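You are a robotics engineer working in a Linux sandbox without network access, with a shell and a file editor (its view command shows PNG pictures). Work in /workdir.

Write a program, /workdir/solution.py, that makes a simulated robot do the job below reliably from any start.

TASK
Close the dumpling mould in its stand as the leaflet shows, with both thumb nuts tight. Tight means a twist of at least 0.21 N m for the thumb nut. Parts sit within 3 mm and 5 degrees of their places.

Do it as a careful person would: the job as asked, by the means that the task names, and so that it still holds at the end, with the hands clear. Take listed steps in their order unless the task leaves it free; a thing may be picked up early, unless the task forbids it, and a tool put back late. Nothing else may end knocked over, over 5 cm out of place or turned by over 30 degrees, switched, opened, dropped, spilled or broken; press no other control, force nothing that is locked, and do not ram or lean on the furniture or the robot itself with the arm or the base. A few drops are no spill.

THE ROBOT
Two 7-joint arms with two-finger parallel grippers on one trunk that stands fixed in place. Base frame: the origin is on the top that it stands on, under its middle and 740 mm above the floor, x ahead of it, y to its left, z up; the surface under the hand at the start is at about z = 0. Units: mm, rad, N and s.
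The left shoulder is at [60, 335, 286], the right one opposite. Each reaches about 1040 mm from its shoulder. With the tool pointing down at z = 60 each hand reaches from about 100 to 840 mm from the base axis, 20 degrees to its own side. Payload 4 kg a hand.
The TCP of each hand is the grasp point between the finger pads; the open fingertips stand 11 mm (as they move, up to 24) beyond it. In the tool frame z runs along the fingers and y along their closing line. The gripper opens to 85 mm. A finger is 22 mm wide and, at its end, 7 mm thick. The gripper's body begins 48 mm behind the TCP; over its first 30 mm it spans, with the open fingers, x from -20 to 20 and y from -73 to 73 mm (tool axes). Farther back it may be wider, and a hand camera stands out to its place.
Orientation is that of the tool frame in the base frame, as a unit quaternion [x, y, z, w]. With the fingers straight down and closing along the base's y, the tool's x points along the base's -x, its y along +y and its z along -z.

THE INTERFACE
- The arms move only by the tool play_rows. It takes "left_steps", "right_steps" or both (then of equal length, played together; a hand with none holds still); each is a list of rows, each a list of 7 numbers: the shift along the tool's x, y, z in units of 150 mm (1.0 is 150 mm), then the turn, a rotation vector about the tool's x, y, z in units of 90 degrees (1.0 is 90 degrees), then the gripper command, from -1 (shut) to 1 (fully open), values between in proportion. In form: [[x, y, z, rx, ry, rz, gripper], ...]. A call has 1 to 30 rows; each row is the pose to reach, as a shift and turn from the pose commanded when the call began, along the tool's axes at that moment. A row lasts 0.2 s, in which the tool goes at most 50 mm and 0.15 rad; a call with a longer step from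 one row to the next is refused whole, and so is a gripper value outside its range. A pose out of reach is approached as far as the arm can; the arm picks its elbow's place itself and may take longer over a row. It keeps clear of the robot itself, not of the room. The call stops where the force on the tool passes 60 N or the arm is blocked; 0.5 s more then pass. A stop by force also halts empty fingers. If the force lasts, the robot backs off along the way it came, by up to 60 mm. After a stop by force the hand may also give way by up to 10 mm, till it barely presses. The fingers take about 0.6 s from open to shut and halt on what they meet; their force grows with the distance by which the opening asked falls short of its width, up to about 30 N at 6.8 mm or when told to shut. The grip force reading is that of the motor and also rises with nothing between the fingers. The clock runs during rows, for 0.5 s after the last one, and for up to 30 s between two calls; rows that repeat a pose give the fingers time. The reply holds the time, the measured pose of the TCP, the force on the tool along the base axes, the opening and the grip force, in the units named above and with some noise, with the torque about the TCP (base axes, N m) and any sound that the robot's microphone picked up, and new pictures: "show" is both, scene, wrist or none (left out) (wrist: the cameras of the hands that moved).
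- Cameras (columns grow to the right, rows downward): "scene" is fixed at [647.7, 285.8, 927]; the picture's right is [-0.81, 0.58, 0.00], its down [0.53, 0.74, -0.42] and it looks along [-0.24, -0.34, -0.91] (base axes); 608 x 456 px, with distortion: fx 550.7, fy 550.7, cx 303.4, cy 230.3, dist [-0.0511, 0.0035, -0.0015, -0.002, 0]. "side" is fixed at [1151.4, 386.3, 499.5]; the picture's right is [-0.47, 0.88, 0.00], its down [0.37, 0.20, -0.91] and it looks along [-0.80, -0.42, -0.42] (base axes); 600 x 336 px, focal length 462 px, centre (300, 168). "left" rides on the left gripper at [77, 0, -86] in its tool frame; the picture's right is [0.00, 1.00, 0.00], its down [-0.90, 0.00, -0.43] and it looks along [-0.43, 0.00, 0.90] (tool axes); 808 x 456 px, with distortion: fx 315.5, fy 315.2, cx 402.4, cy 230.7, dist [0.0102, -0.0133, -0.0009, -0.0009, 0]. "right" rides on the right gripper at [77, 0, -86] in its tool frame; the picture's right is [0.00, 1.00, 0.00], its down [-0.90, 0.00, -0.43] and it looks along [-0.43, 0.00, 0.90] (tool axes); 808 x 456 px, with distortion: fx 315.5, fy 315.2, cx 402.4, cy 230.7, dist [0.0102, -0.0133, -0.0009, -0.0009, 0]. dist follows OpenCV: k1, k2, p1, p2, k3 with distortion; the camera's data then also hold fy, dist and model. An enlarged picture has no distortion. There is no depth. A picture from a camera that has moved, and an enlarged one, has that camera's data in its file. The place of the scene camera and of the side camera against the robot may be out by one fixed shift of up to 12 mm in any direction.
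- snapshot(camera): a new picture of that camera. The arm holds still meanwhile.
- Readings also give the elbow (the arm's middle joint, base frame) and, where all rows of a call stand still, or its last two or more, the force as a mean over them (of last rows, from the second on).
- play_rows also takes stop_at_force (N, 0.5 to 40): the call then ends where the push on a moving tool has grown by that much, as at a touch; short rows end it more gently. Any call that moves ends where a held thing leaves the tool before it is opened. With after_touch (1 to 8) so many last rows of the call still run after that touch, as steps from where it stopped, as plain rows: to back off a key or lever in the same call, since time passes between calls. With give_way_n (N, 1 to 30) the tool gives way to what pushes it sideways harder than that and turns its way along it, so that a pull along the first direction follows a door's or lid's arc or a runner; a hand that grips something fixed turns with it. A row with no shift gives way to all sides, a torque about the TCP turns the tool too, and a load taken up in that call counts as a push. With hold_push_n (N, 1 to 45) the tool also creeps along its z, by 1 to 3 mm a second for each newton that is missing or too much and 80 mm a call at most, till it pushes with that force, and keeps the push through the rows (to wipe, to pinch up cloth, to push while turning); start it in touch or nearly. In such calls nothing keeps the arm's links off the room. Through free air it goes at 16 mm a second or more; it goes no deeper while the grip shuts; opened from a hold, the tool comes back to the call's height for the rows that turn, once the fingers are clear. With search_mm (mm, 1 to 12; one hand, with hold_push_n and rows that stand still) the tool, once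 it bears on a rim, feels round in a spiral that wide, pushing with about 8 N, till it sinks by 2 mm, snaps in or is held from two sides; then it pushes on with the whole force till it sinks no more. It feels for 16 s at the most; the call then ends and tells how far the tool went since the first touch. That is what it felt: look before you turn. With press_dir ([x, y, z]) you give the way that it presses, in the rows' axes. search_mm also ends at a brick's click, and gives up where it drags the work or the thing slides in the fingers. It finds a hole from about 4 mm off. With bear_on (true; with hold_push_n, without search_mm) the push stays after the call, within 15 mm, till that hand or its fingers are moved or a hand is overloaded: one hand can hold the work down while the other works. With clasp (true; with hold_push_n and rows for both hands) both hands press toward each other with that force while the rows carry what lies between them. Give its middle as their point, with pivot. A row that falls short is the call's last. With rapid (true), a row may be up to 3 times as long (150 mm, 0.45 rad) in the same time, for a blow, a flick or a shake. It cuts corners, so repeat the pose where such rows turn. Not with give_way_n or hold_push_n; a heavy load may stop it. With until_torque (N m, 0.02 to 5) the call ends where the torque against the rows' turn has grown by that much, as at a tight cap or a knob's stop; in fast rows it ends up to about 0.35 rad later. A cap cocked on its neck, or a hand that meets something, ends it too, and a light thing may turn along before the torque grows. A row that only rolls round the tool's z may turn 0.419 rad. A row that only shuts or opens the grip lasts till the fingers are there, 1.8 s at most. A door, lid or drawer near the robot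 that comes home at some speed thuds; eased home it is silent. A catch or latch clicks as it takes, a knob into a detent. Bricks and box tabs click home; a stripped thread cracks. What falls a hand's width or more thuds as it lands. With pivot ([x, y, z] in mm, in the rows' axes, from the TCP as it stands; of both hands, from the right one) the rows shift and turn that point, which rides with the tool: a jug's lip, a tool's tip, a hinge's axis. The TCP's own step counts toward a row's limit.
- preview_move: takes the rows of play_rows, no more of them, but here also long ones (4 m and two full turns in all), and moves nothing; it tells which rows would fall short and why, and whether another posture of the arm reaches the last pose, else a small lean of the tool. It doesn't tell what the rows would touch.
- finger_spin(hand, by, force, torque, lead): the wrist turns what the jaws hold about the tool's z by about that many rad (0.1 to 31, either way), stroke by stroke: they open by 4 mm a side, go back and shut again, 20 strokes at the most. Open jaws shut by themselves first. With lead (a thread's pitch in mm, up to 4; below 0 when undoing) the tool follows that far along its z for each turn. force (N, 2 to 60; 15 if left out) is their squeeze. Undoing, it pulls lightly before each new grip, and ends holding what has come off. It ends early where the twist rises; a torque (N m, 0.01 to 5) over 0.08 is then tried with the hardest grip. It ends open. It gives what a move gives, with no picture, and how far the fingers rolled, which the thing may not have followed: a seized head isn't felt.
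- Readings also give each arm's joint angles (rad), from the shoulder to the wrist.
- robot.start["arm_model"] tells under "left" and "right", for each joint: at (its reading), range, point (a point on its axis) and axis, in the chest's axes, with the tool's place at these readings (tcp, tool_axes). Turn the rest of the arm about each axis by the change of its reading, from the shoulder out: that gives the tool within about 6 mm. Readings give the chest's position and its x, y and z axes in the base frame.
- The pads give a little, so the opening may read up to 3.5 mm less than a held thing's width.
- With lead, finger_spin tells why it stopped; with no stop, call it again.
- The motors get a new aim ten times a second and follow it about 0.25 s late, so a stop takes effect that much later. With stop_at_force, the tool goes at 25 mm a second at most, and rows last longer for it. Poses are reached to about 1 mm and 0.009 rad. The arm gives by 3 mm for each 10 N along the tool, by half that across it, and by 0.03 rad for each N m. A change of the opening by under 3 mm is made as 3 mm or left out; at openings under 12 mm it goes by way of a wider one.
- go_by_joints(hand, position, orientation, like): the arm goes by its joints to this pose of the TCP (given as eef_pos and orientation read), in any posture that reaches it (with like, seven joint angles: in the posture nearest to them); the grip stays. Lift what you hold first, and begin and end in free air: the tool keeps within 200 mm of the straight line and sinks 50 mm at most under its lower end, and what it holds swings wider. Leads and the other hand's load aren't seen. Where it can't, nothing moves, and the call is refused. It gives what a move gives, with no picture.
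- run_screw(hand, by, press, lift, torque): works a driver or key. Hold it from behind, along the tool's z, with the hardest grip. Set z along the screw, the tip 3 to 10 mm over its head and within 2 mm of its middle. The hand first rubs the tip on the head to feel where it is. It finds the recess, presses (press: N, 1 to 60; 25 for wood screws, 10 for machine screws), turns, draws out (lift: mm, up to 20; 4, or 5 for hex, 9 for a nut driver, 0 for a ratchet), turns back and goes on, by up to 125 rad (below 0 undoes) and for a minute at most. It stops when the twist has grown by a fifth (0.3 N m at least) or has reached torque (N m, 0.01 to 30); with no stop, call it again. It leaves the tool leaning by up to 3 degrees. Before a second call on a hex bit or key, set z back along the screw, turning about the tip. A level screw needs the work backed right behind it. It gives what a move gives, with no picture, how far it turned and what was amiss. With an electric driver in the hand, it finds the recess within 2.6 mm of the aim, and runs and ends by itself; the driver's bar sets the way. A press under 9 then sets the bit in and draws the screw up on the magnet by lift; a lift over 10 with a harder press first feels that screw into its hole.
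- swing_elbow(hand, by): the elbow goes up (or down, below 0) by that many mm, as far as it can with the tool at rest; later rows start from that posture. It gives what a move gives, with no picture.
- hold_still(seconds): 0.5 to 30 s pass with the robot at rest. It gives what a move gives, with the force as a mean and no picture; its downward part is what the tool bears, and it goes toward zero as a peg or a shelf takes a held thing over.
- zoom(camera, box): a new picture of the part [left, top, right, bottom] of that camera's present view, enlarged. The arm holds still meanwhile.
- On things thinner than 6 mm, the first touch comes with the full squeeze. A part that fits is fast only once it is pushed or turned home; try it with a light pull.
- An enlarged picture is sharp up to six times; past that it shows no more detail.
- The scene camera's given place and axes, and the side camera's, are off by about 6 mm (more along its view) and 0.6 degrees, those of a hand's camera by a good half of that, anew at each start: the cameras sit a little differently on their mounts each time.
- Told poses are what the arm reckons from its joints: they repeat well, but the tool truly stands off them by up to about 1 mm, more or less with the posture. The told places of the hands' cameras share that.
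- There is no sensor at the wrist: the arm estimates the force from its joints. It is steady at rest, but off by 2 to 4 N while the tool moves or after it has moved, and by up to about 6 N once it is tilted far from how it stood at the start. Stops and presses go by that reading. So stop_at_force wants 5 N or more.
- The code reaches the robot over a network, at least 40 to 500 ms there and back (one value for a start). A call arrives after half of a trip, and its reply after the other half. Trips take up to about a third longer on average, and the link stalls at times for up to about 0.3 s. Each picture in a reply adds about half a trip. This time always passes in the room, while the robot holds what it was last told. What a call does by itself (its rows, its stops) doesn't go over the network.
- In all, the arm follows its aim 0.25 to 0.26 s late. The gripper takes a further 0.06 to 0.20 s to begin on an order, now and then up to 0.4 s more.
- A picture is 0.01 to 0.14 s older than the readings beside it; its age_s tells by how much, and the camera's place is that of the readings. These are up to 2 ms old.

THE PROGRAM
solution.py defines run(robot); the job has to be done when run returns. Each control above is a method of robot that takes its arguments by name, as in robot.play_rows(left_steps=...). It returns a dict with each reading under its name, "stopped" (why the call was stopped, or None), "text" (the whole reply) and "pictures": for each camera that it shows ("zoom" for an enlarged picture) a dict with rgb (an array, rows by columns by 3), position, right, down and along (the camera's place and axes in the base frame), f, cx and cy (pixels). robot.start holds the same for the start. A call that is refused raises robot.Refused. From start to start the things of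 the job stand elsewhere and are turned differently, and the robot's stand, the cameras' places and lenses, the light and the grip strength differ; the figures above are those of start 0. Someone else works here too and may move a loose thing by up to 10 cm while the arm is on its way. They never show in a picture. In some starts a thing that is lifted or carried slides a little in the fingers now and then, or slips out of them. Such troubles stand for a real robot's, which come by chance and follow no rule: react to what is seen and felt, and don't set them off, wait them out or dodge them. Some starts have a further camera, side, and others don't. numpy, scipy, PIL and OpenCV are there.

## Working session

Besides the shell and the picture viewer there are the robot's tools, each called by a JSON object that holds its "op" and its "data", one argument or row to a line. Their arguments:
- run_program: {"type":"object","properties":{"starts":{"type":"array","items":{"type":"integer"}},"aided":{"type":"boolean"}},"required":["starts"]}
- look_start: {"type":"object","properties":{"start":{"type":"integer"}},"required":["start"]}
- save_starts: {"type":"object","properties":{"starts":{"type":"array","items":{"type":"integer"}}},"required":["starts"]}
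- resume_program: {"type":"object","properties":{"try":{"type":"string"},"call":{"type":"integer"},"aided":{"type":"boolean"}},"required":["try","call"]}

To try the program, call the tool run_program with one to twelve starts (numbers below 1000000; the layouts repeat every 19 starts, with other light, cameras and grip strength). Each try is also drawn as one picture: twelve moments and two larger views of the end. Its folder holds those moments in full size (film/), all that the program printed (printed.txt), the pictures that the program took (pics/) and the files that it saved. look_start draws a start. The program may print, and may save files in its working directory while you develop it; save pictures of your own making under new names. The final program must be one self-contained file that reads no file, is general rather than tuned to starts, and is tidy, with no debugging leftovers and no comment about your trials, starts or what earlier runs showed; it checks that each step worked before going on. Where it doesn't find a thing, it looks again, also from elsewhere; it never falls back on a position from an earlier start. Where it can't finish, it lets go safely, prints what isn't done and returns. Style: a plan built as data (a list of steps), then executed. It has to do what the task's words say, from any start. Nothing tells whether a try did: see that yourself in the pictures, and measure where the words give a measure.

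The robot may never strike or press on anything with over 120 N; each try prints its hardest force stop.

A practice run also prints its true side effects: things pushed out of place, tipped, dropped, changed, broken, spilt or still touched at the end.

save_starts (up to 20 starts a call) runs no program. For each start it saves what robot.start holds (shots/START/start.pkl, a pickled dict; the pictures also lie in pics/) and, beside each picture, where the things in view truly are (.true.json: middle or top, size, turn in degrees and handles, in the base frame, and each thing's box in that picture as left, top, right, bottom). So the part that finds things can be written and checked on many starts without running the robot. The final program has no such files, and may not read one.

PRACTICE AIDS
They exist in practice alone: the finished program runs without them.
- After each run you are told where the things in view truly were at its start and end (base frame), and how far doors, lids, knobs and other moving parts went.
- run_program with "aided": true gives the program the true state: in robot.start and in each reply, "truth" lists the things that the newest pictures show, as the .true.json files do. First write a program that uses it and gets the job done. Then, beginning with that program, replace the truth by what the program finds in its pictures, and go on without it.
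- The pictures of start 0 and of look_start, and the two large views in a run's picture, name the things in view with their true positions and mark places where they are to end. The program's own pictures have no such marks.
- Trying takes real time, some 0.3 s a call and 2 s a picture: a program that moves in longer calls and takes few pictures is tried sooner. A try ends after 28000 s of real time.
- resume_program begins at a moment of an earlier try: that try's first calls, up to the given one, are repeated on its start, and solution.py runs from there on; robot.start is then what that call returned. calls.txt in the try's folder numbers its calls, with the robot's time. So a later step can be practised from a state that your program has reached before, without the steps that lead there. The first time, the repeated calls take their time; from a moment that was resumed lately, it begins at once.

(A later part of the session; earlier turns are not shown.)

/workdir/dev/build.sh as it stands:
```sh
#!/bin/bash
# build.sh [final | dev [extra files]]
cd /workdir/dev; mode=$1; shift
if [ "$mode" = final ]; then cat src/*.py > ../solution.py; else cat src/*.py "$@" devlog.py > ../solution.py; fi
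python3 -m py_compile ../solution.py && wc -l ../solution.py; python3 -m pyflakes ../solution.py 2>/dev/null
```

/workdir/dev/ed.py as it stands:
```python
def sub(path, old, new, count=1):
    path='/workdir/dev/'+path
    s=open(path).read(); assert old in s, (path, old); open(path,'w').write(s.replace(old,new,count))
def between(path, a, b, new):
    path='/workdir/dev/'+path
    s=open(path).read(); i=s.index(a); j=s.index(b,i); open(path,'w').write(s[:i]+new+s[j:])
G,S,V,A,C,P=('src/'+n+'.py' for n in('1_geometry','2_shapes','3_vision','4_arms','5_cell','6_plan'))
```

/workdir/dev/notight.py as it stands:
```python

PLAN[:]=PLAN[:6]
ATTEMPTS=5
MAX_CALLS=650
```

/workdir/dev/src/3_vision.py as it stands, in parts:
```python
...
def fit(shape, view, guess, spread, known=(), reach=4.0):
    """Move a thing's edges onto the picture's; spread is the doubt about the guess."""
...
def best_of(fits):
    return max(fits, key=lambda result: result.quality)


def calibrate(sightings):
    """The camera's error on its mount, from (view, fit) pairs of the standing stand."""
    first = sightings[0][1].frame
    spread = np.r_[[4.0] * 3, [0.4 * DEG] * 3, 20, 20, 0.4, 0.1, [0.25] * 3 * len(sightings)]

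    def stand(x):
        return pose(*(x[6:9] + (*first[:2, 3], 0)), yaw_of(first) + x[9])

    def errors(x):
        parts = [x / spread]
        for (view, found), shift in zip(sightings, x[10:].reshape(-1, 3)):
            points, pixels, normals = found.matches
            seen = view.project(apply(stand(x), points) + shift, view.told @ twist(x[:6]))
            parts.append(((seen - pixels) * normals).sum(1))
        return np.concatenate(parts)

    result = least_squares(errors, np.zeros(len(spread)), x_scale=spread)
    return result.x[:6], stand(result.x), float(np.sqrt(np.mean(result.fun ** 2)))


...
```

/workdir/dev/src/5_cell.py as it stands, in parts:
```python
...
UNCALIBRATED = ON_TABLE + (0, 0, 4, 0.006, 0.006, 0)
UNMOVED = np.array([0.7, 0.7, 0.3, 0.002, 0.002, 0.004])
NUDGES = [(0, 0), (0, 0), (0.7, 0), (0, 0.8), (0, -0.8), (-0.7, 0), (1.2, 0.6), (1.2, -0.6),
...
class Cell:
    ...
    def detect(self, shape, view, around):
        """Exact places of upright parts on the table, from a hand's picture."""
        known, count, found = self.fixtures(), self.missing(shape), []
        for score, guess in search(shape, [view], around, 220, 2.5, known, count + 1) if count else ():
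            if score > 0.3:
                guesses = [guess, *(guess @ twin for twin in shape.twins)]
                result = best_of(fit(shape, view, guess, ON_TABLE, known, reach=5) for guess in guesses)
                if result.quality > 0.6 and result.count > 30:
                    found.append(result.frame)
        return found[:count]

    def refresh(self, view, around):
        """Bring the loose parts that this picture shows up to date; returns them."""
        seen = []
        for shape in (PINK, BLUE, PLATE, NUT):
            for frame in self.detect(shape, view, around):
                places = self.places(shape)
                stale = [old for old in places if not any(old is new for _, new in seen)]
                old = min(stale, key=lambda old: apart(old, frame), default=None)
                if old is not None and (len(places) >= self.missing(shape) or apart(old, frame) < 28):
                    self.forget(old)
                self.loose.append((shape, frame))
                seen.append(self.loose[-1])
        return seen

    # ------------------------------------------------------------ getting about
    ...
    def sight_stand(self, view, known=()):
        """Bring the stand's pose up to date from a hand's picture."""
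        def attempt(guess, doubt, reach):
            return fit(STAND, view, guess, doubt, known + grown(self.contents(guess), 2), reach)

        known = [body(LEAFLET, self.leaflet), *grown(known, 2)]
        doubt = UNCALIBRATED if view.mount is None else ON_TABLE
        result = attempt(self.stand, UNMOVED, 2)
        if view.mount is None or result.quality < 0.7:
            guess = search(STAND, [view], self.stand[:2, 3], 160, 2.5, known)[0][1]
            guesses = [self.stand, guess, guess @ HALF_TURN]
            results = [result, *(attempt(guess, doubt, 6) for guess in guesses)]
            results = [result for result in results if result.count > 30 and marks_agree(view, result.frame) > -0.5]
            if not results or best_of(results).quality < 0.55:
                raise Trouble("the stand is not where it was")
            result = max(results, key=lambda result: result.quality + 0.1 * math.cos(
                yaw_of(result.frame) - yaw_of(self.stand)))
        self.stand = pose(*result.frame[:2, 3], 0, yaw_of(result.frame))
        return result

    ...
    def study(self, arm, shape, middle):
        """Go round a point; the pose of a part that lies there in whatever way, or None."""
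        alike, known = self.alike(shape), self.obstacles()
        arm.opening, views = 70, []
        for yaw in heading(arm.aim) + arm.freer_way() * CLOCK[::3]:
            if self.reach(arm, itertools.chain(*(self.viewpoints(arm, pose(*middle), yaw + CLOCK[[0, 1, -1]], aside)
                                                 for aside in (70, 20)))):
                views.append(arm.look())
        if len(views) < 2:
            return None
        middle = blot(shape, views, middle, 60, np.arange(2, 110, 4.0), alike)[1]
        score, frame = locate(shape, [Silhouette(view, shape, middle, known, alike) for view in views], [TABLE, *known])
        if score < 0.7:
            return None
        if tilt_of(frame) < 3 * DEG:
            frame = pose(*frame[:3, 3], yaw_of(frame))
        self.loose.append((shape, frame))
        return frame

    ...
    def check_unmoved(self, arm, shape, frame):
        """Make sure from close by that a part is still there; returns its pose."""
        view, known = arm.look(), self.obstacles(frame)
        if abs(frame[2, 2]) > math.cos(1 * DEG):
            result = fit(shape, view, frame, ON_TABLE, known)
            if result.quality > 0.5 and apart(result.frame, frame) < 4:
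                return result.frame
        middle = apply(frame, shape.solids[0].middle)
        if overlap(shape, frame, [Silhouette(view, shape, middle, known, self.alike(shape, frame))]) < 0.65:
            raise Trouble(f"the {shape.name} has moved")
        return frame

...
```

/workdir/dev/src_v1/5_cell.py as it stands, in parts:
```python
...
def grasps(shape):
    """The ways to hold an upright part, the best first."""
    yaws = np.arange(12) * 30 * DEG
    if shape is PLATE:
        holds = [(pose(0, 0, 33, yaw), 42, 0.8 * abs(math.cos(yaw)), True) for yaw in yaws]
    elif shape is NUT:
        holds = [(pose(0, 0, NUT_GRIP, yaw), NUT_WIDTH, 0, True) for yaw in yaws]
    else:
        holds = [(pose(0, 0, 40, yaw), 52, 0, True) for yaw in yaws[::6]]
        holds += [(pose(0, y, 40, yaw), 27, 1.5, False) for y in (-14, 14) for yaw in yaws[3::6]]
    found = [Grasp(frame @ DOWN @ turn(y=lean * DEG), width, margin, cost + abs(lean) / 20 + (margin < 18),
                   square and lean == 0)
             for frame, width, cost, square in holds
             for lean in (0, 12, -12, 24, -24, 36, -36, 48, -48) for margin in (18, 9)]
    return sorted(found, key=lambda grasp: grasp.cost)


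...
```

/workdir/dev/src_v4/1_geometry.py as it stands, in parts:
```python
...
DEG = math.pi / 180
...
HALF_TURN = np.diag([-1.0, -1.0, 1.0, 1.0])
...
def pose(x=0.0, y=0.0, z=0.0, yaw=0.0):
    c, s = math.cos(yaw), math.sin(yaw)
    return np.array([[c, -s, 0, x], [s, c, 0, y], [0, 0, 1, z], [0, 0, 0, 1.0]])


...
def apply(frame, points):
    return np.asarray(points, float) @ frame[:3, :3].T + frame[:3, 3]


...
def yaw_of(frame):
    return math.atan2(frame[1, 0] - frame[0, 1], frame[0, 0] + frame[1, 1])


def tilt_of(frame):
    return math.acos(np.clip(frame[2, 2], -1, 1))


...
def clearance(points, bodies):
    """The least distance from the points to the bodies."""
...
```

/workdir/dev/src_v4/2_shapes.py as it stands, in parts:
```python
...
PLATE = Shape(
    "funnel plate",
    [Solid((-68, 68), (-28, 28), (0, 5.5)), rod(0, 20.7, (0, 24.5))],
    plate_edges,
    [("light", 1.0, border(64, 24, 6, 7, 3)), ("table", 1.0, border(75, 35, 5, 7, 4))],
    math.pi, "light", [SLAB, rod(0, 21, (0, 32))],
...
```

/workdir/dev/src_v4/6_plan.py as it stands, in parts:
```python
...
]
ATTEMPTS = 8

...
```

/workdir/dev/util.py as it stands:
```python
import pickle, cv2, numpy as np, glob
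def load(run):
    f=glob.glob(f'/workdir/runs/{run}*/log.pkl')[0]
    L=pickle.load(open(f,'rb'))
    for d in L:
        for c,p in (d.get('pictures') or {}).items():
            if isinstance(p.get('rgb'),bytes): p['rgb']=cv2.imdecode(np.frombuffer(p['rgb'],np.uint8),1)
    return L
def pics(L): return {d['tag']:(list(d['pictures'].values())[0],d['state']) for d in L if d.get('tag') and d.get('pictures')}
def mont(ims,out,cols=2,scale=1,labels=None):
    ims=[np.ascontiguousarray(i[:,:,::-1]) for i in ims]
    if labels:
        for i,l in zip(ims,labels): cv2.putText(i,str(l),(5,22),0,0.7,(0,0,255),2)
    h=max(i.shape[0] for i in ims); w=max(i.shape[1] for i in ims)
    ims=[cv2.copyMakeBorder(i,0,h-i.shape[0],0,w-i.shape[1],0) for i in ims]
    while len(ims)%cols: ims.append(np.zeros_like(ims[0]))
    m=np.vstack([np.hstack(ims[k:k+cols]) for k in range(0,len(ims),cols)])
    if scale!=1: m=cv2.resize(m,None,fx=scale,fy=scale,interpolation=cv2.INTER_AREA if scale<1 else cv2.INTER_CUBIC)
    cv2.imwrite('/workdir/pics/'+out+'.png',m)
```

```bash
cd /workdir/runs; grep -h "calibrate(.*-> None" 02[0-6]*/trace.txt | sed 's/.*None //' | python3 -c "
import sys,re,numpy as np
R=np.array([[float(x) for x in re.findall(r'-?[\d.]+',l)][:6] for l in sys.stdin]); R=np.unique(R.round(0),axis=0); print(len(R), R.std(0), np.abs(R).max(0)); print(np.sort(R[:,2]))"
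cd /workdir/dev; cat > e5.py <<'EOF'
from ed import *
sub(C,'''            guesses = [self.stand, guess, guess @ HALF_TURN]
            results = [result, *(attempt(guess, doubt, 6) for guess in guesses)]
''','''            heights = (0, 6, -6, 12, -12) if view.mount is None else (0,)
            results = [result, *(attempt(frame @ pose(z=z), doubt, 6)
                                 for frame in (self.stand, guess, guess @ HALF_TURN) for z in heights)]
''')
sub(V,'spread = np.r_[[4.0] * 3, ','spread = np.r_[4, 4, 7, ')
sub(C,'''                if result.quality > 0.6 and result.count > 30:
                    found.append(result.frame)
''','''                if (result.quality > 0.6 and result.count > 0.4 * len(shape.edges(view.eye))
                        and clearance(apply(result.frame, shape.points), known) > -6):
                    found.append(result.frame)
''')
sub(C,'''        if tilt_of(frame) < 3 * DEG:
            frame = pose(*frame[:3, 3], yaw_of(frame))
        self.loose''','''        if shape is PLATE:
            closer = best_of(fit(shape, view, frame @ pose(z=z), ANY_WAY, known, reach=8)
                             for view in views for z in (0, -5))
            frame = closer.frame if closer.quality > 0.75 else frame
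        self.loose''')
sub(C,'UNMOVED = np.array','ANY_WAY = np.array([6, 6, 6, 0.1, 0.1, 0.1])\nUNMOVED = np.array')
sub(P,'ATTEMPTS = 8','ATTEMPTS = 12')
sub('t_loc.py',"            tr=[(x","""            if shape is S.PLATE:
                for v in views:
                    for z in (0,-5):
                        r=S.fit(shape,v,fr@S.pose(z=z),S.ANY_WAY,known,reach=8); print('    ',f'{r.quality:.2f}',r.count,S.apply(r.frame,(0,0,16)),S.yaw_of(r.frame)/S.DEG,S.tilt_of(r.frame)/S.DEG)
            tr=[(x""")
EOF
python3 e5.py; ./build.sh final; python3 t_loc.py 026_start7 026_start15 021_start0 2>&1 | cut -c1-150 | grep -v "nut\|half"
```

```text
27 [2.618914   2.3453541  3.57440989 0.         0.         0.        ] [6. 4. 9. 0. 0. 0.]
[-5. -5. -5. -4. -3. -3. -3. -3. -3. -3. -3.  0.  0.  1.  1.  1.  1.  1.
  1.  2.  3.  3.  4.  4.  5.  5.  9.]
1674 ../solution.py
     0.73 116 [432.19 193.88  24.96] -96.59481703367078 6.691454942863577
     0.73 115 [432.06 193.9   24.76] -96.64708654465012 6.628598752507429
     0.76 156 [430.65 193.05  24.75] -96.77392606484437 6.597288505287479
     0.60 122 [430.28 189.97  25.43] -96.80780166006468 5.044905662720026
     0.75 129 [430.09 194.26  24.29] -96.51603926669934 6.263079326719301
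     0.73 127 [430.14 194.23  24.21] -96.45569568377934 6.226609476528165
     0.41 83 [431.37 189.44  25.42] -96.10731782900244 1.1105551698691662
     0.47 95 [431.35 191.57  25.26] -97.20150660546896 2.9862105293761876
026_start7 192 funnel plate 0.86 [430.3 186.5  15. ] [0. 0. 1.] truth ([432.0, 194.0, 24.0], -97.0, 6) 2.0s
     0.69 110 [430.1  186.19  25.31] 82.15210490046468 7.004515082684631
     0.69 111 [430.02 186.19  25.19] 82.08541236382 6.931807658154574
     0.66 134 [429.1  185.95  25.33] 82.24260350540686 7.188894839198226
     0.66 135 [429.13 186.1   25.1 ] 82.23541528738755 7.144176409732481
     0.70 115 [428.35 186.93  24.78] 82.53406074397313 6.568084568909741
     0.70 116 [428.5  186.92  24.52] 82.58426964968865 6.4296596603158305
     0.44 89 [429.44 182.44  25.45] 83.02178315815702 1.8469358562931333
     0.68 139 [429.88 187.49  25.46] 82.55113086396673 6.496925834899746
026_start7 223 funnel plate 0.85 [428.3 179.8  17. ] [-0. -0.  1.] truth ([430.0, 186.0, 24.0], -98.0, 7) 2.0s
     0.96 182 [523.42 -92.94  24.36] 30.160649438071278 6.8438631179445855
     0.96 182 [523.4  -92.91  24.31] 30.16395934090451 6.827727190738524
     0.92 176 [523.05 -92.46  24.11] 30.29011737362768 6.604859082194433
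     0.92 176 [522.82 -92.49  23.79] 30.340087770022404 6.530850807741622
     0.89 152 [522.36 -92.3   25.06] 29.95573150623424 6.15547961736049
     0.91 155 [522.37 -92.41  24.89] 29.927122714036695 6.144200696871011
     0.90 183 [522.57 -93.01  24.66] 30.468171484454075 6.419362090604073
     0.89 181 [522.61 -93.01  24.58] 30.47015933605551 6.4472196522416105
026_start15 217 funnel plate 0.79 [526.4 -91.   14. ] [-0. -0.  1.] truth ([523.0, -94.0, 24.0], 31.0, 7) 2.1s
     0.99 193 [581.   -91.55  28.68] -56.56163740320165 11.14516884039564
     0.99 193 [580.95 -91.56  28.61] -56.55230964257467 11.134978018526244
     0.78 147 [581.21 -90.92  29.52] -56.6167961464805 11.300763970003683
     0.78 147 [581.27 -91.1   29.3 ] -56.60549340057599 11.256833867292197
     0.88 153 [581.07 -91.46  29.5 ] -56.50058460421718 10.995138640800514
     0.88 153 [581.22 -91.45  29.32] -56.5348841727088 10.95958086010339
     0.94 191 [581.34 -91.38  28.94] -56.44138522424151 11.09792725395793
     0.95 193 [581.34 -91.33  28.86] -56.44778811223662 11.113527696469355
021_start0 178 funnel plate 0.79 [579.6 -89.1  17. ] [ 0.12 -0.16  0.98] truth ([580.0, -92.0, 29.0], 124.0, 11) 2.0s
     0.98 185 [580.88 -91.61  29.39] -56.380284163160894 11.14947820890241
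     0.98 186 [580.93 -91.58  29.3 ] -56.390703321601414 11.136681582729887
     0.98 200 [581.28 -91.28  29.05] -56.57019093542723 11.157163043496865
     0.98 200 [581.26 -91.26  28.97] -56.57257297618964 11.169053705607743
     0.95 151 [581.26 -91.58  28.91] -56.42785807429862 11.195094988084744
     0.95 151 [581.19 -91.65  28.77] -56.39313232084532 11.139897245296666
     0.77 135 [581.42 -91.69  28.82] -56.43996782800349 11.031745097373106
     0.78 136 [581.49 -91.76  28.69] -56.448045873801526 11.013791706839893
021_start0 192 funnel plate 0.58 [579.5 -89.   17. ] [ 0.11 -0.18  0.98] truth ([580.0, -92.0, 29.0], 124.0, 11) 1.1s
```

```bash
cd /workdir/dev; cat > e6.py <<'EOF'
from ed import *
between(C,'''        if score < 0.7:
            return None
        if shape is PLATE''','''        self.loose.append((shape, frame))
        return frame

    def find''','''        if shape is PLATE and score > 0.4:
            closer = best_of(fit(shape, view, frame, ANY_WAY, known, reach=8) for view in views)
            if closer.quality > 0.62 and closer.count > 90:
                score, frame = 1.0, closer.frame
        if score < 0.7:
            return None
''')
sub(C,'if abs(frame[2, 2]) > math.cos(1 * DEG):','if abs(frame[2, 2]) > math.cos(25 * DEG):')
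EOF
python3 e6.py; sed -i 's/ATTEMPTS=5/ATTEMPTS=10/' notight.py; ./build.sh dev notight.py; grep -n "" ../runs/026_start15/trace.txt | grep -v "best_of\|refresh\|check_unmoved\|recover\|reach(\|feel(\|sight_" | cut -c1-200 | awk '/place\(pink half\) ->/{f=1} f' | head -60
```

```text
1785 ../solution.py
52:  [46 t69] place(pink half) -> None 
61:  [49 t73] inspect(right, blue half, [360.  160.    0.    7.2   0. ]) -> [347.35 158.16  -0.06 177.5    0.01] 
63:  [52 t82] approach(blue half, [347.35 158.16  -0.06 177.5    0.01]) -> (right, Grasp([  0.    0.   40.2 180.    0. ] w52 m18 c0.0), True) 
67:  [58 t91] pick(right, blue half, [347.35 158.16  -0.06 177.5    0.01], Grasp([  0.    0.   40.2 180.    0. ] w52 m18 c0.0)) -> None at [347.4  158.1   67.2   -1.83   0.16] q [ 0.71  0.95 -0.65  1.
68:      [61] STOPPED stopped in row 6 (right hand): the held thing left the tool; the commanded pose is now the measured one
70:  [61 t97] insert(right, blue half) !! the blue half slipped out of the fingers
71:  [61 t97] place(blue half) !! the blue half slipped out of the fingers
72:Could not slide the blue half down beside it: the blue half slipped out of the fingers.
96:  [73 t114] inspect(right, blue half, [399.1 115.9   0.    0.    0. ]) -> None 
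97:    blot -> (0.74, [355.1 143.9  20. ]) (0.1s)
105:  [77 t117] inspect(right, blue half, [355.1  143.9    0.   165.68   0.  ]) -> [357.25 144.14  -0.05 165.86   0.  ] 
107:  [80 t132] approach(blue half, [357.25 144.14  -0.05 165.86   0.  ]) -> (right, Grasp([  0.    0.   40.2 180.    0. ] w52 m18 c0.0), True) 
111:  [86 t141] pick(right, blue half, [357.25 144.14  -0.05 165.86   0.  ], Grasp([  0.    0.   40.2 180.    0. ] w52 m18 c0.0)) -> None at [358.2  143.9   67.6  -14.59   0.16] q [ 1.06  0.83  0.09  
112:      [88] STOPPED stopped in row 6 (right hand): the held thing left the tool; the commanded pose is now the measured one
114:  [88 t144] insert(right, blue half) !! the blue half slipped out of the fingers
115:  [88 t144] place(blue half) !! the blue half slipped out of the fingers
116:Could not slide the blue half down beside it: the blue half slipped out of the fingers.
126:  [93 t150] inspect(right, blue half, [422.5  91.2   0.    0.    0. ]) -> None 
127:    blot -> (0.92, [410.5 135.2  20. ]) (0.1s)
136:  [97 t154] inspect(right, blue half, [410.5 135.2   0.    0.    0. ]) -> None 
141:    blot -> (0.93, [410.5 135.2   2. ]) (0.1s)
142:    locate -> (0.95, [392.27 151.74  13.   136.07  90.  ]) (1.7s)
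143:      truth [([410.0, 134.0, 13.0], -44.0, 90)] mine [411.  133.7  13. ] up [ 0.72 -0.69 -0.  ]
144:  [110 t171] study(right, blue half, [410.5 135.2  20. ]) -> [392.27 151.74  13.   136.07  90.  ] 
146:  [113 t181] approach(blue half, [392.27 151.74  13.   136.07  90.  ]) -> (right, Grasp([10.55  0.   35.5   0.   48.  ] w52 m18 c8.4), False) 
150:  [119 t190] pick(right, blue half, [392.27 151.74  13.   136.07  90.  ], Grasp([10.55  0.   35.5   0.   48.  ] w52 m18 c8.4)) -> None at [427.3  118.5   45.7  136.37  42.01] q [ 0.49  1.07 -0.09 
152:      [123] STOPPED stopped in row 9 (right hand): the force on the tool changed by as much as was asked; the commanded pose now lies on the row's line, as far along as t
154:  [125 t208] put_down(right) -> None 
156:  [125 t208] inspect(right, blue half, [390.06 150.    -0.06 136.05   0.1 ]) -> None 
157:    blot -> (0.94, [410.06 130.    20.  ]) (0.1s)
159:  [126 t208] inspect(right, blue half, [410.06 130.     0.   135.91   0.  ]) -> None 
164:  [126 t208] study(right, blue half, [410.06 130.    20.  ]) -> None 
166:  [128 t234] unwind() -> None [-0.87  0.26  0.05  1.19 -0.01  1.69  0.92]
167:  [129 t234] overview(None) -> _ 
168:  [129 t234] spot(blue half, _) -> ([420.  135.    0.  129.6   0. ]) 
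175:  [135 t246] inspect(right, blue half, [420.  135.    0.  129.6   0. ]) -> [405.32 136.61  -0.06 135.58   0.01] 
177:  [139 t257] approach(blue half, [405.32 136.61  -0.06 135.58   0.01]) -> (right, Grasp([  0.    0.   40.2 180.    0. ] w52 m18 c0.0), True) 
181:  [145 t266] pick(right, blue half, [405.32 136.61  -0.06 135.58   0.01], Grasp([  0.    0.   40.2 180.    0. ] w52 m18 c0.0)) -> None at [405.4  136.2   67.1  -44.52   0.47] q [ 0.48  1.11 -1.01 
197:  [160 t293] insert(right, blue half) -> None 
200:  [164 t298] confirm(right, blue half) -> 0.53 
201:  [164 t298] place(blue half) -> None 
209:  [168 t303] inspect(right, funnel plate, [444.83 -79.03  -0.01  15.16   0.01]) -> [445.92 -79.29  -0.09  15.21   0.01] 
211:  [170 t309] approach(funnel plate, [445.92 -79.29  -0.09  15.21   0.01]) -> (right, Grasp([ 0.    0.   32.83 90.    0.  ] w42 m18 c0.0), True) 
215:  [176 t318] pick(right, funnel plate, [445.92 -79.29  -0.09  15.21   0.01], Grasp([ 0.    0.   32.83 90.    0.  ] w42 m18 c0.0)) -> None at [445.7  -78.9   59.8  105.21   0.34] q [ 0.9   0.71  0.
216:      [178] STOPPED stopped in row 8 (right hand): the held thing left the tool; the commanded pose is now the measured one
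218:  [178 t321] insert(right, funnel plate) !! the funnel plate slipped out of the fingers
219:  [178 t321] place(funnel plate) !! the funnel plate slipped out of the fingers
220:Could not lay the funnel plate on: the funnel plate slipped out of the fingers.
235:  [186 t328] inspect(right, funnel plate, [535.2 -82.8   0.    0.    0. ]) -> [488.78 -97.76  -0.01  19.27   0.  ] 
237:  [188 t332] approach(funnel plate, [488.78 -97.76  -0.01  19.27   0.  ]) -> (right, Grasp([ 0.    0.   32.83 90.    0.  ] w42 m18 c0.0), True) 
241:  [194 t340] pick(right, funnel plate, [488.78 -97.76  -0.01  19.27   0.  ], Grasp([ 0.    0.   32.83 90.    0.  ] w42 m18 c0.0)) -> None at [489.   -97.6   60.2  109.22   0.34] q [ 0.78  0.75  0.
242:      [196] STOPPED stopped in row 6 (right hand): the held thing left the tool; the commanded pose is now the measured one
244:  [196 t342] insert(right, funnel plate) !! the funnel plate slipped out of the fingers
245:  [196 t342] place(funnel plate) !! the funnel plate slipped out of the fingers
246:Could not lay the funnel plate on: the funnel plate slipped out of the fingers.
254:  [201 t346] inspect(right, funnel plate, [544.4 -95.5   0.    0.    0. ]) -> None 
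255:    blot -> (0.90, [552.4 -79.5  20. ]) (0.1s)
262:  [205 t350] inspect(right, funnel plate, [552.4  -79.5    0.   102.59   0.  ]) -> None 
267:    blot -> (0.83, [552.4 -71.5   2. ]) (0.1s)
268:    locate -> (0.89, [ 526.4   -91.      9.25 -150.57    0.  ]) (0.6s)
```

{"op": "run_program", "data": {
  "starts": [5,7,17,210,211,213,215,218,219,225,222,224],
  "aided": true
}}

```text
start 5: the program ran to its end; ended at 492 s after 371 calls; force stops 0; side effects: none; picture: runs/027_start5/film.png
truly, at the start (base frame, mm): mould stand middle [519.0, 105.0, 41.0], turned 27.0 degrees; pink mould half middle [723.0, 104.0, 26.0], turned 73.0 degrees; blue mould half middle [315.0, 63.0, 26.0], turned -158.0 degrees; funnel plate middle [758.0, -100.0, 16.0], turned -40.0 degrees; thumb nut middle [529.0, -51.0, 9.0], turned -129.0 degrees; thumb nut middle [256.0, -30.0, 9.0], turned 134.0 degrees; leaflet middle [421.0, -280.0, 133.0], turned 177.0 degrees
truly, at the end (base frame, mm): mould stand middle [519.0, 105.0, 41.0], turned 28.0 degrees; pink mould half middle [509.0, 99.0, 40.0], turned 28.0 degrees; blue mould half middle [531.0, 111.0, 40.0], turned -152.0 degrees; funnel plate middle [519.0, 104.0, 82.0], turned 28.0 degrees; thumb nut middle [473.0, 80.0, 88.0], turned -78.0 degrees; thumb nut middle [565.0, 129.0, 88.0], turned 150.0 degrees
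Could not start the first thumb nut: it is unclear how the thumb nut lies in the fingers.
Could not start the first thumb nut: it is unclear how the thumb nut lies in the fingers.
Could not start the first thumb nut: the thumb nut has moved.
Could not start the second thumb nut: it is unclear how the thumb nut lies in the fingers.
cpu 79 calls 371

start 7: the program ran to its end; ended at 707 s after 353 calls; force stops 0; side effects: none; picture: runs/027_start7/film.png
truly, at the start (base frame, mm): mould stand middle [357.0, 66.0, 41.0], turned 76.0 degrees; pink mould half middle [273.0, 244.0, 26.0], turned 179.0 degrees; blue mould half middle [388.0, -97.0, 26.0], turned -132.0 degrees; funnel plate middle [501.0, 304.0, 16.0], turned -95.0 degrees; thumb nut middle [500.0, -63.0, 9.0], turned -89.0 degrees; thumb nut middle [517.0, -138.0, 9.0], turned 173.0 degrees; leaflet middle [673.0, 112.0, 133.0], turned -83.0 degrees
truly, at the end (base frame, mm): mould stand middle [357.0, 65.0, 41.0], turned 76.0 degrees; pink mould half middle [354.0, 53.0, 40.0], turned 76.0 degrees; blue mould half middle [360.0, 77.0, 40.0], turned -104.0 degrees; funnel plate middle [357.0, 66.0, 82.0], turned -104.0 degrees; thumb nut middle [344.0, 15.0, 88.0], turned -158.0 degrees; thumb nut middle [370.0, 116.0, 88.0], turned 134.0 degrees
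Could not put the pink half in the stand: the pink half has moved.
Could not put the pink half in the stand: the pink half slipped out of the fingers.
cpu 697 calls 353

start 17: the program ran to its end; ended at 275 s after 183 calls; force stops 0; side effects: none; picture: runs/027_start17/film.png
truly, at the start (base frame, mm): mould stand middle [303.0, 141.0, 41.0], turned -7.0 degrees; pink mould half middle [254.0, 318.0, 26.0], turned -131.0 degrees; blue mould half middle [430.0, -96.0, 26.0], turned 160.0 degrees; funnel plate middle [430.0, 338.0, 16.0], turned 107.0 degrees; thumb nut middle [507.0, -1.0, 9.0], turned 72.0 degrees; thumb nut middle [298.0, 22.0, 9.0], turned -133.0 degrees; leaflet middle [662.0, 221.0, 133.0], turned -93.0 degrees
truly, at the end (base frame, mm): mould stand middle [303.0, 141.0, 41.0], turned -7.0 degrees; pink mould half middle [291.0, 142.0, 40.0], turned -7.0 degrees; blue mould half middle [317.0, 139.0, 40.0], turned 173.0 degrees; funnel plate middle [304.0, 141.0, 82.0], turned -6.0 degrees; thumb nut middle [355.0, 135.0, 88.0], turned 12.0 degrees; thumb nut middle [252.0, 147.0, 88.0], turned -165.0 degrees
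Could not start the second thumb nut: the thumb nut has moved.
cpu 37 calls 183

start 210: the program ran to its end; ended at 294 s after 187 calls; force stops 0; side effects: none; picture: runs/027_start210/film.png
truly, at the start (base frame, mm): mould stand middle [278.0, 51.0, 41.0], turned -109.0 degrees; pink mould half middle [247.0, 301.0, 26.0], turned -153.0 degrees; blue mould half middle [384.0, 194.0, 26.0], turned -72.0 degrees; funnel plate middle [345.0, 446.0, 16.0], turned 82.0 degrees; thumb nut middle [265.0, -204.0, 9.0], turned 109.0 degrees; thumb nut middle [456.0, 65.0, 9.0], turned 79.0 degrees; leaflet middle [627.0, 182.0, 133.0], turned -92.0 degrees
truly, at the end (base frame, mm): mould stand middle [278.0, 51.0, 41.0], turned -109.0 degrees; pink mould half middle [282.0, 63.0, 40.0], turned -109.0 degrees; blue mould half middle [273.0, 39.0, 40.0], turned 71.0 degrees; funnel plate middle [278.0, 52.0, 82.0], turned 71.0 degrees; thumb nut middle [261.0, 2.0, 88.0], turned 66.0 degrees; thumb nut middle [294.0, 100.0, 88.0], turned -20.0 degrees
Could not start the first thumb nut: the thumb nut has moved.
cpu 40 calls 187

start 211: the program ran to its end; ended at 233 s after 159 calls; force stops 0; side effects: none; picture: runs/027_start211/film.png
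truly, at the start (base frame, mm): mould stand middle [272.0, 78.0, 41.0], turned 156.0 degrees; pink mould half middle [374.0, 215.0, 26.0], turned -143.0 degrees; blue mould half middle [460.0, -106.0, 26.0], turned 53.0 degrees; funnel plate middle [444.0, 397.0, 16.0], turned -167.0 degrees; thumb nut middle [468.0, 106.0, 9.0], turned -77.0 degrees; thumb nut middle [533.0, 36.0, 9.0], turned -175.0 degrees; leaflet middle [678.0, 132.0, 133.0], turned -92.0 degrees
truly, at the end (base frame, mm): mould stand middle [272.0, 78.0, 41.0], turned 156.0 degrees; pink mould half middle [284.0, 73.0, 40.0], turned 156.0 degrees; blue mould half middle [260.0, 83.0, 40.0], turned -24.0 degrees; funnel plate middle [273.0, 79.0, 82.0], turned 156.0 degrees; thumb nut middle [320.0, 57.0, 88.0], turned -156.0 degrees; thumb nut middle [225.0, 99.0, 88.0], turned -103.0 degrees
cpu 29 calls 159

start 213: the program ran to its end; ended at 323 s after 190 calls; force stops 0; side effects: none; picture: runs/027_start213/film.png
truly, at the start (base frame, mm): mould stand middle [515.0, 155.0, 41.0], turned 139.0 degrees; pink mould half middle [683.0, 20.0, 26.0], turned 117.0 degrees; blue mould half middle [444.0, -143.0, 26.0], turned -153.0 degrees; funnel plate middle [844.0, -69.0, 16.0], turned -123.0 degrees; thumb nut middle [519.0, -168.0, 9.0], turned -90.0 degrees; thumb nut middle [522.0, -120.0, 9.0], turned 0.0 degrees; leaflet middle [593.0, -322.0, 133.0], turned -177.0 degrees
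truly, at the end (base frame, mm): mould stand middle [515.0, 155.0, 41.0], turned 139.0 degrees; pink mould half middle [524.0, 147.0, 40.0], turned 139.0 degrees; blue mould half middle [505.0, 163.0, 40.0], turned -41.0 degrees; funnel plate middle [515.0, 155.0, 82.0], turned -40.0 degrees; thumb nut middle [475.0, 189.0, 88.0], turned -126.0 degrees; thumb nut middle [554.0, 121.0, 88.0], turned -36.0 degrees
cpu 71 calls 190

start 215: the program ran to its end; ended at 325 s after 197 calls; force stops 0; side effects: none; picture: runs/027_start215/film.png
truly, at the start (base frame, mm): mould stand middle [365.0, -50.0, 41.0], turned 129.0 degrees; pink mould half middle [160.0, -61.0, 26.0], turned -90.0 degrees; blue mould half middle [560.0, 38.0, 26.0], turned 118.0 degrees; funnel plate middle [173.0, 107.0, 16.0], turned 121.0 degrees; thumb nut middle [586.0, -71.0, 9.0], turned 63.0 degrees; thumb nut middle [681.0, 36.0, 9.0], turned -4.0 degrees; leaflet middle [414.0, 334.0, 133.0], turned -1.0 degrees
truly, at the end (base frame, mm): mould stand middle [366.0, -50.0, 41.0], turned 129.0 degrees; pink mould half middle [373.0, -60.0, 40.0], turned 129.0 degrees; blue mould half middle [357.0, -40.0, 40.0], turned -51.0 degrees; funnel plate middle [366.0, -50.0, 82.0], turned 129.0 degrees; thumb nut middle [398.0, -90.0, 88.0], turned 18.0 degrees; thumb nut middle [333.0, -10.0, 88.0], turned -81.0 degrees
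cpu 42 calls 197

start 218: the program ran to its end; ended at 227 s after 164 calls; force stops 0; side effects: none; picture: runs/027_start218/film.png
truly, at the start (base frame, mm): mould stand middle [271.0, 81.0, 41.0], turned 164.0 degrees; pink mould half middle [302.0, 207.0, 26.0], turned -164.0 degrees; blue mould half middle [489.0, -151.0, 26.0], turned 31.0 degrees; funnel plate middle [496.0, 289.0, 16.0], turned 84.0 degrees; thumb nut middle [428.0, 185.0, 9.0], turned -170.0 degrees; thumb nut middle [443.0, -38.0, 9.0], turned 107.0 degrees; leaflet middle [667.0, -11.0, 133.0], turned -90.0 degrees
truly, at the end (base frame, mm): mould stand middle [271.0, 81.0, 41.0], turned 164.0 degrees; pink mould half middle [283.0, 78.0, 40.0], turned 163.0 degrees; blue mould half middle [258.0, 85.0, 40.0], turned -16.0 degrees; funnel plate middle [271.0, 81.0, 82.0], turned -16.0 degrees; thumb nut middle [321.0, 67.0, 88.0], turned 119.0 degrees; thumb nut middle [221.0, 96.0, 88.0], turned 35.0 degrees
cpu 30 calls 164

start 219: the program ran to its end; ended at 317 s after 207 calls; force stops 0; side effects: none; picture: runs/027_start219/film.png
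truly, at the start (base frame, mm): mould stand middle [428.0, 92.0, 41.0], turned -29.0 degrees; pink mould half middle [592.0, 106.0, 26.0], turned 81.0 degrees; blue mould half middle [431.0, -102.0, 26.0], turned -47.0 degrees; funnel plate middle [787.0, 100.0, 16.0], turned -84.0 degrees; thumb nut middle [457.0, -32.0, 9.0], turned 179.0 degrees; thumb nut middle [232.0, 41.0, 9.0], turned 138.0 degrees; leaflet middle [511.0, -261.0, 133.0], turned 178.0 degrees
truly, at the end (base frame, mm): mould stand middle [428.0, 92.0, 41.0], turned -29.0 degrees; pink mould half middle [417.0, 98.0, 40.0], turned -29.0 degrees; blue mould half middle [439.0, 86.0, 40.0], turned 151.0 degrees; funnel plate middle [428.0, 92.0, 82.0], turned -29.0 degrees; thumb nut middle [382.0, 118.0, 88.0], turned 154.0 degrees; thumb nut middle [473.0, 67.0, 88.0], turned 106.0 degrees
cpu 45 calls 207

start 225: the program ran to its end; ended at 210 s after 158 calls; force stops 0; side effects: none; picture: runs/027_start225/film.png
truly, at the start (base frame, mm): mould stand middle [425.0, 44.0, 41.0], turned 102.0 degrees; pink mould half middle [406.0, 225.0, 26.0], turned -173.0 degrees; blue mould half middle [406.0, -126.0, 26.0], turned -26.0 degrees; funnel plate middle [449.0, 370.0, 16.0], turned 4.0 degrees; thumb nut middle [227.0, 68.0, 9.0], turned -22.0 degrees; thumb nut middle [285.0, 79.0, 9.0], turned 94.0 degrees; leaflet middle [663.0, 115.0, 133.0], turned -94.0 degrees
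truly, at the end (base frame, mm): mould stand middle [426.0, 44.0, 41.0], turned 102.0 degrees; pink mould half middle [428.0, 32.0, 40.0], turned 102.0 degrees; blue mould half middle [423.0, 57.0, 40.0], turned -79.0 degrees; funnel plate middle [425.0, 44.0, 82.0], turned -79.0 degrees; thumb nut middle [415.0, 95.0, 88.0], turned -34.0 degrees; thumb nut middle [436.0, -7.0, 88.0], turned 81.0 degrees
cpu 28 calls 158

start 222: the program ran to its end; ended at 313 s after 221 calls; force stops 0; side effects: none; picture: runs/027_start222/film.png
truly, at the start (base frame, mm): mould stand middle [226.0, 140.0, 41.0], turned -14.0 degrees; pink mould half middle [270.0, 324.0, 26.0], turned 174.0 degrees; blue mould half middle [306.0, -130.0, 26.0], turned 137.0 degrees; funnel plate middle [415.0, 301.0, 16.0], turned -153.0 degrees; thumb nut middle [295.0, 2.0, 9.0], turned 123.0 degrees; thumb nut middle [366.0, -14.0, 9.0], turned 172.0 degrees; leaflet middle [633.0, 216.0, 133.0], turned -91.0 degrees
truly, at the end (base frame, mm): mould stand middle [226.0, 140.0, 41.0], turned -14.0 degrees; pink mould half middle [214.0, 143.0, 40.0], turned -15.0 degrees; blue mould half middle [239.0, 137.0, 40.0], turned 166.0 degrees; funnel plate middle [226.0, 140.0, 82.0], turned 165.0 degrees; thumb nut middle [175.0, 153.0, 88.0], turned 94.0 degrees; thumb nut middle [276.0, 127.0, 88.0], turned 132.0 degrees
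Could not put the pink half in the stand: the pink half slipped out of the fingers.
Could not start the first thumb nut: the thumb nut slipped out of the fingers.
Could not start the second thumb nut: the thumb nut slipped out of the fingers.
cpu 52 calls 221

start 224: the program ran to its end; ended at 349 s after 234 calls; force stops 0; side effects: none; picture: runs/027_start224/film.png
truly, at the start (base frame, mm): mould stand middle [658.0, -89.0, 41.0], turned 179.0 degrees; pink mould half middle [570.0, 38.0, 26.0], turned 103.0 degrees; blue mould half middle [347.0, 158.0, 26.0], turned 178.0 degrees; funnel plate middle [446.0, -80.0, 16.0], turned 16.0 degrees; thumb nut middle [493.0, 216.0, 9.0], turned 9.0 degrees; thumb nut middle [209.0, 61.0, 9.0], turned -35.0 degrees; leaflet middle [458.0, -274.0, 133.0], turned -179.0 degrees
truly, at the end (base frame, mm): mould stand middle [658.0, -89.0, 41.0], turned 179.0 degrees; pink mould half middle [670.0, -89.0, 40.0], turned 179.0 degrees; blue mould half middle [644.0, -90.0, 40.0], turned -1.0 degrees; funnel plate middle [657.0, -90.0, 82.0], turned -1.0 degrees; thumb nut middle [710.0, -90.0, 88.0], turned -78.0 degrees; thumb nut middle [606.0, -89.0, 88.0], turned -120.0 degrees
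Could not put the pink half in the stand: the pink half slipped out of the fingers.
Could not lay the funnel plate on: the funnel plate has moved.
Could not start the second thumb nut: the thumb nut slipped out of the fingers.
cpu 50 calls 234
```

```bash
cd /workdir/runs; grep -n -B7 "unclear" 027_start5/trace.txt | grep -v "insert(\|place(\|Could not" | cut -c1-200 | head -40; echo ======; grep -n "" 027_start7/trace.txt | grep -v "best_of\|refresh\|check_unmoved\|recover\|feel(\|sight_" | cut -c1-190 | awk '/slipped/{f=1} f' | head -64
```

```text
175-  [150 t211] sight_stand(_, (Body([473.73  80.09  99.78  52.12   3.58]))) -> Fit([519.18 104.11   0.02  27.28   0.  ] q0.72 n54) 
176-  [151 t213] feel([471.88  81.27 117.39 -97.98   3.33]) -> True err [-0.28  0.33 -0.59] F [0.9, 0.3, 0.5]
177-    best_of -> Fit([472.93  80.49  86.6   51.96   2.31] q0.62 n50) (0.0s)
178-  [152 t213] sight_load(right, _) -> Body([472.93  80.49  86.6   51.96   2.31]) hold [ 0.46  0.35 30.25] [  0.63   1.34 149.99]
179-  [152 t213] sight_stand(_, (Body([472.93  80.49  86.6   51.96   2.31]))) -> Fit([519.29 103.93   0.03  27.33   0.01] q0.74 n54) 
180-  [154 t217] feel([472.3   80.08 108.04 -97.94   1.09]) -> True err [-0.1   0.22  2.86] F [-0.8, -1.0, 6.5]
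181-    best_of -> Fit([472.93  81.15  80.92  52.13   0.75] q0.56 n45) (0.0s)
182:  [155 t217] sight_load(right, _) !! it is unclear how the thumb nut lies in the fingers
--
217-  [187 t262] approach(thumb nut by the pink half, [255.68 -29.55   0.    -0.     0.  ]) -> (right, Grasp([   0.      0.     30.16 -120.      0.  ] w30 m18 c0.0), True) 
218-  [188 t262] check_unmoved(right, thumb nut, [255.68 -29.55   0.    -0.     0.  ]) -> [256.45 -29.76   0.    -0.     0.  ] 
219-  [190 t266] feel([ 256.45  -29.76   30.16 -120.      0.  ]) -> True err [ 0.45 -0.24  0.34] F [1.2, -0.2, 0.2]
220-  [191 t266] check_unmoved(right, thumb nut, [256.45 -29.76   0.    -0.     0.  ]) -> [256.21 -29.98   0.07  -0.01   0.01] 
221-  [193 t269] pick(right, thumb nut, [255.68 -29.55   0.    -0.     0.  ], Grasp([   0.      0.     30.16 -120.      0.  ] w30 m18 c0.0)) -> None at [ 256.9   -30.     57.3  -120.1     0.11] q [ 0.
222-  [195 t272] reach(right) -> True at [473.    80.5  130.2  -97.7    0.51] q [ 0.74  0.79 -0.08  1.25  0.06  1.09  0.62] droop 1 gap 30.0
223-    best_of -> Fit([474.03  82.26 102.29  22.39   1.98] q0.56 n45) (0.0s)
224:  [196 t272] sight_load(right, _) !! it is unclear how the thumb nut lies in the fingers
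--
302-  [267 t368] sight_stand(_, (Body([566.43 131.22 102.25  -7.23   3.09]))) -> Fit([519.57 104.07   0.04  27.4    0.01] q0.88 n87) 
303-  [268 t370] feel([565.06 127.05 114.55 -97.58   2.92]) -> True err [-0.66  0.65  0.25] F [2.5, 0.0, -1.8]
304-    best_of -> Fit([565.11 124.49  83.39  -7.25   3.89] q0.60 n48) (0.0s)
305-  [269 t370] sight_load(right, _) -> Body([565.11 124.49  83.39  -7.25   3.89]) hold [-1.48  1.19 31.53] [-0.8  -0.68 90.13]
306-  [269 t370] sight_stand(_, (Body([565.11 124.49  83.39  -7.25   3.89]))) -> Fit([519.8  103.75   0.04  27.45   0.02] q0.84 n85) 
307-  [271 t374] feel([564.86 128.84 109.34 -97.52   0.95]) -> True err [-0.26 -0.44  0.56] F [-0.7, -2.8, 1.5]
308-    best_of -> Fit([565.33 130.93  81.98  -7.26   2.65] q0.55 n44) (0.0s)
309:  [272 t374] sight_load(right, _) !! it is unclear how the thumb nut lies in the fingers
======
63:  [48 t73] reach(right) !! the pink half slipped out of the fingers
64:  [48 t73] insert(right, pink half) !! the pink half slipped out of the fingers
65:  [48 t73] place(pink half) !! the pink half slipped out of the fingers
66:Could not put the pink half in the stand: the pink half slipped out of the fingers.
68:  [52 t79] reach(right) -> True at [ 325.3    94.1   144.9  -179.77    0.16] q [ 1.2   0.62  0.3   1.57 -0.2   0.99 -0.83] droop 3 gap 50.0
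75:  [53 t79] inspect(right, pink half, [324.9  94.3   0.    0.    0. ]) -> None 
76:    blot -> (0.87, [240.9 118.3  20. ]) (0.0s)
77:  [56 t82] reach(right) -> True at [ 240.6   118.8   145.5  -179.77    0.11] q [ 1.39  0.58  0.32  1.63 -0.21  0.96 -1.  ] droop 3 gap 50.0
85:  [57 t82] inspect(right, pink half, [ 240.9   118.3     0.   -179.92    0.  ]) -> None 
86:  [59 t84] reach(right) -> True at [ 311.7   118.2   144.9  -179.77    0.26] q [ 1.24  0.65  0.31  1.51 -0.22  1.02 -0.88] droop 3 gap 70.0
87:  [62 t88] reach(right) -> True at [240.4  188.1  144.7  -90.     0.16] q [ 1.19  0.71 -0.09  1.37  0.07  1.07  0.29] droop 1 gap 70.0
88:  [65 t93] reach(right) -> True at [171.2  118.1  144.7    0.11   0.26] q [ 0.98  0.6  -0.54  1.69  0.36  0.95  1.49] droop 14 gap 70.0
89:  [68 t97] reach(right) -> True at [240.5   48.6  144.9   90.08   0.11] q [ 0.47  0.7  -1.02  1.82  0.69  1.03  2.94] droop 52 gap 70.0
90:    blot -> (0.93, [240.9 130.3   2. ]) (0.2s)
91:    locate -> (0.97, [ 265.59  141.02   13.   -155.65   90.  ]) (2.4s)
92:      truth [([242.0, 129.0, 14.0], -144.0, 90)] mine [241.9 130.3  13. ] up [-0.91 -0.41 -0.  ]
93:  [69 t97] study(right, pink half, [240.9 118.3  20. ]) -> [ 265.59  141.02   13.   -155.65   90.  ] 
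94:  [72 t108] reach(right) -> True at [227.2  123.5   62.6   24.3   17.89] q [ 1.17  0.67 -0.3   1.92  0.91  0.58  1.4 ] droop 6 gap 70.0
95:  [72 t108] approach(pink half, [ 265.59  141.02   13.   -155.65   90.  ]) -> (right, Grasp([-13.51   0.    30.39 180.    72.  ] w52 m18 c15.6), False) 
99:  [78 t116] pick(right, pink half, [ 265.59  141.02   13.   -155.65   90.  ], Grasp([-13.51   0.    30.39 180.    72.  ] w52 m18 c15.6)) -> None at [232.8  126.    52.9   24.3   17.92] q 
100:  [80 t121] reach(right) -> True at [358.1  243.7   56.5  -65.77  18.3 ] q [ 1.18  1.27 -0.11  0.49  0.33  1.61  0.75] droop 1 gap 52.0
102:  [83 t126] put_down(right) -> None 
103:  [83 t126] reach(right) -> False at [352.6  254.2   62.   -65.71  18.15] q [ 1.19  1.31 -0.11  0.39  0.32  1.67  0.76] droop 1 gap 62.5
104:  [83 t126] inspect(right, pink half, [370.71 216.39  13.   114.41  89.87]) -> None 
105:    blot -> (0.95, [362.71 236.39  20.  ]) (0.1s)
106:  [84 t126] reach(right) -> False at [352.6  254.2   62.   -65.71  18.15] q [ 1.19  1.31 -0.11  0.39  0.32  1.67  0.76] droop 1 gap 62.5
107:  [84 t126] inspect(right, pink half, [362.71 236.39   0.   -65.71   0.  ]) -> None 
108:  [84 t126] reach(right) -> False at [352.6  254.2   62.   -65.71  18.15] q [ 1.19  1.31 -0.11  0.39  0.32  1.67  0.76] droop 1 gap 62.5
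109:  [84 t126] reach(right) -> False at [352.6  254.2   62.   -65.71  18.15] q [ 1.19  1.31 -0.11  0.39  0.32  1.67  0.76] droop 1 gap 62.5
110:  [84 t126] reach(right) -> False at [352.6  254.2   62.   -65.71  18.15] q [ 1.19  1.31 -0.11  0.39  0.32  1.67  0.76] droop 1 gap 62.5
111:  [84 t126] reach(right) -> False at [352.6  254.2   62.   -65.71  18.15] q [ 1.19  1.31 -0.11  0.39  0.32  1.67  0.76] droop 1 gap 62.5
112:  [84 t126] study(right, pink half, [362.71 236.39  20.  ]) -> None 
113:  [84 t126] reach(right) -> False at [352.6  254.2   62.   -65.71  18.15] q [ 1.19  1.31 -0.11  0.39  0.32  1.67  0.76] droop 1 gap 62.5
114:  [86 t203] unwind() -> None [-0.93  0.26 -0.04  1.19  0.01  1.69  0.9 ]
115:  [87 t203] overview(None) -> _ 
116:  [87 t203] spot(pink half, _) -> ([355.  245.    0.   50.4   0. ]) 
117:  [90 t209] reach(left) -> True at [356.7   66.5  145.1   78.07   0.16] q [ 0.35  0.47 -0.51  1.91  0.3   0.84  0.76] droop 8 gap 85.1
120:  [93 t214] reach(left) -> True at [357.8   64.   145.3  158.21   0.16] q [ 0.62  0.43 -0.15  1.9   0.08  0.82 -0.42] droop 1 gap 85.1
123:  [96 t219] reach(left) -> True at [ 358.9    67.2   145.4  -121.85    0.11] q [ 0.88  0.42  0.21  1.92 -0.11  0.82 -1.62] droop 1 gap 85.1
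126:  [97 t219] calibrate(left) -> None [ 1.72  2.92 -2.63] [-0.11  0.13  0.04] [356.22  66.27  -0.02  76.02   0.  ]
127:  [99 t223] reach(left) -> True at [ 354.8   245.2   144.8  -129.69    0.41] q [ 0.48  0.24  0.25  2.2  -0.09  0.7  -1.05] droop 1 gap 85.1
134:  [100 t223] inspect(left, pink half, [355.  245.    0.   50.4   0. ]) -> None 
135:    blot -> (0.94, [359. 241.  20.]) (0.0s)
136:  [103 t226] reach(left) -> True at [ 358.9   240.6   144.5  -129.69    0.11] q [ 0.49  0.26  0.25  2.18 -0.09  0.71 -1.06] droop 1 gap 85.1
143:  [104 t226] inspect(left, pink half, [ 359.    241.      0.   -129.63    0.  ]) -> None 
144:  [106 t228] reach(left) -> True at [ 403.9   295.    144.9  -129.69    0.11] q [ 0.31  0.32  0.27  2.08 -0.12  0.76 -0.84] droop 1 gap 70.4
145:  [109 t233] reach(left) -> True at [412.9  196.   145.4  140.38   0.16] q [ 0.25  0.39 -0.14  1.97  0.08  0.79  0.25] droop 1 gap 70.4
146:  [112 t237] reach(left) -> True at [314.1  187.6  145.2   50.41   0.41] q [ 0.02  0.27 -0.58  2.22  0.23  0.7   1.5 ] droop 4 gap 70.4
147:  [116 t246] reach(left) -> True at [305.2  285.9  144.6  -39.73   0.11] q [ 0.46  0.13  0.32  2.36 -0.07  0.66 -2.54] droop 0 gap 70.4
148:    blot -> (0.93, [359. 241.   2.]) (0.2s)
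149:    locate -> (0.98, [370.42 216.9   13.   114.83  90.  ]) (2.3s)
150:      truth [([360.0, 240.0, 14.0], 114.0, 90)] mine [359.5 240.5  13. ] up [-0.42  0.91  0.  ]
151:  [117 t246] study(left, pink half, [359. 241.  20.]) -> [370.42 216.9   13.   114.83  90.  ] 
152:  [119 t259] reach(left) -> True at [352.9  255.4   62.6  -65.35  18.11] q [-0.31  0.48 -0.33  2.46 -0.98  0.16 -1.01] droop 4 gap 70.4
153:  [119 t259] approach(pink half, [370.42 216.9   13.   114.83  90.  ]) -> (left, Grasp([-13.51   0.    30.39 180.    72.  ] w52 m18 c15.6), False) 
157:  [125 t266] pick(left, pink half, [370.42 216.9   13.   114.83  90.  ], Grasp([-13.51   0.    30.39 180.    72.  ] w52 m18 c15.6)) -> None at [355.5  249.5   52.6  -64.93  18.11] q [-0.
158:  [127 t268] reach(left) -> True at [357.1  243.6   57.   -64.93  18.11] q [-0.29  0.52 -0.38  2.45 -1.05  0.12 -1.  ] droop 6 gap 52.4
159:      [128] STOPPED stopped in row 10 (left hand): the force on the tool changed by as much as was asked; the commanded pose now lies on the row's line, as far along as t
161:  [130 t274] put_down(left) -> None 
162:  [132 t277] reach(left) -> True at [370.8  217.1  144.8  -65.09   0.11] q [ 0.59  0.29  0.3   2.13 -0.13  0.74 -2.21] droop 1 gap 62.5
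170:  [133 t277] inspect(left, pink half, [370.63 216.31  13.07 114.73  90.  ]) -> None 
171:    blot -> (0.93, [358.63 240.31  20.  ]) (0.0s)
172:  [136 t280] reach(left) -> True at [359.   240.3  144.6  -65.09   0.11] q [ 0.55  0.26  0.32  2.18 -0.12  0.72 -2.15] droop 1 gap 62.5
180:  [137 t280] inspect(left, pink half, [358.63 240.31   0.   -65.21   0.  ]) -> None 
```

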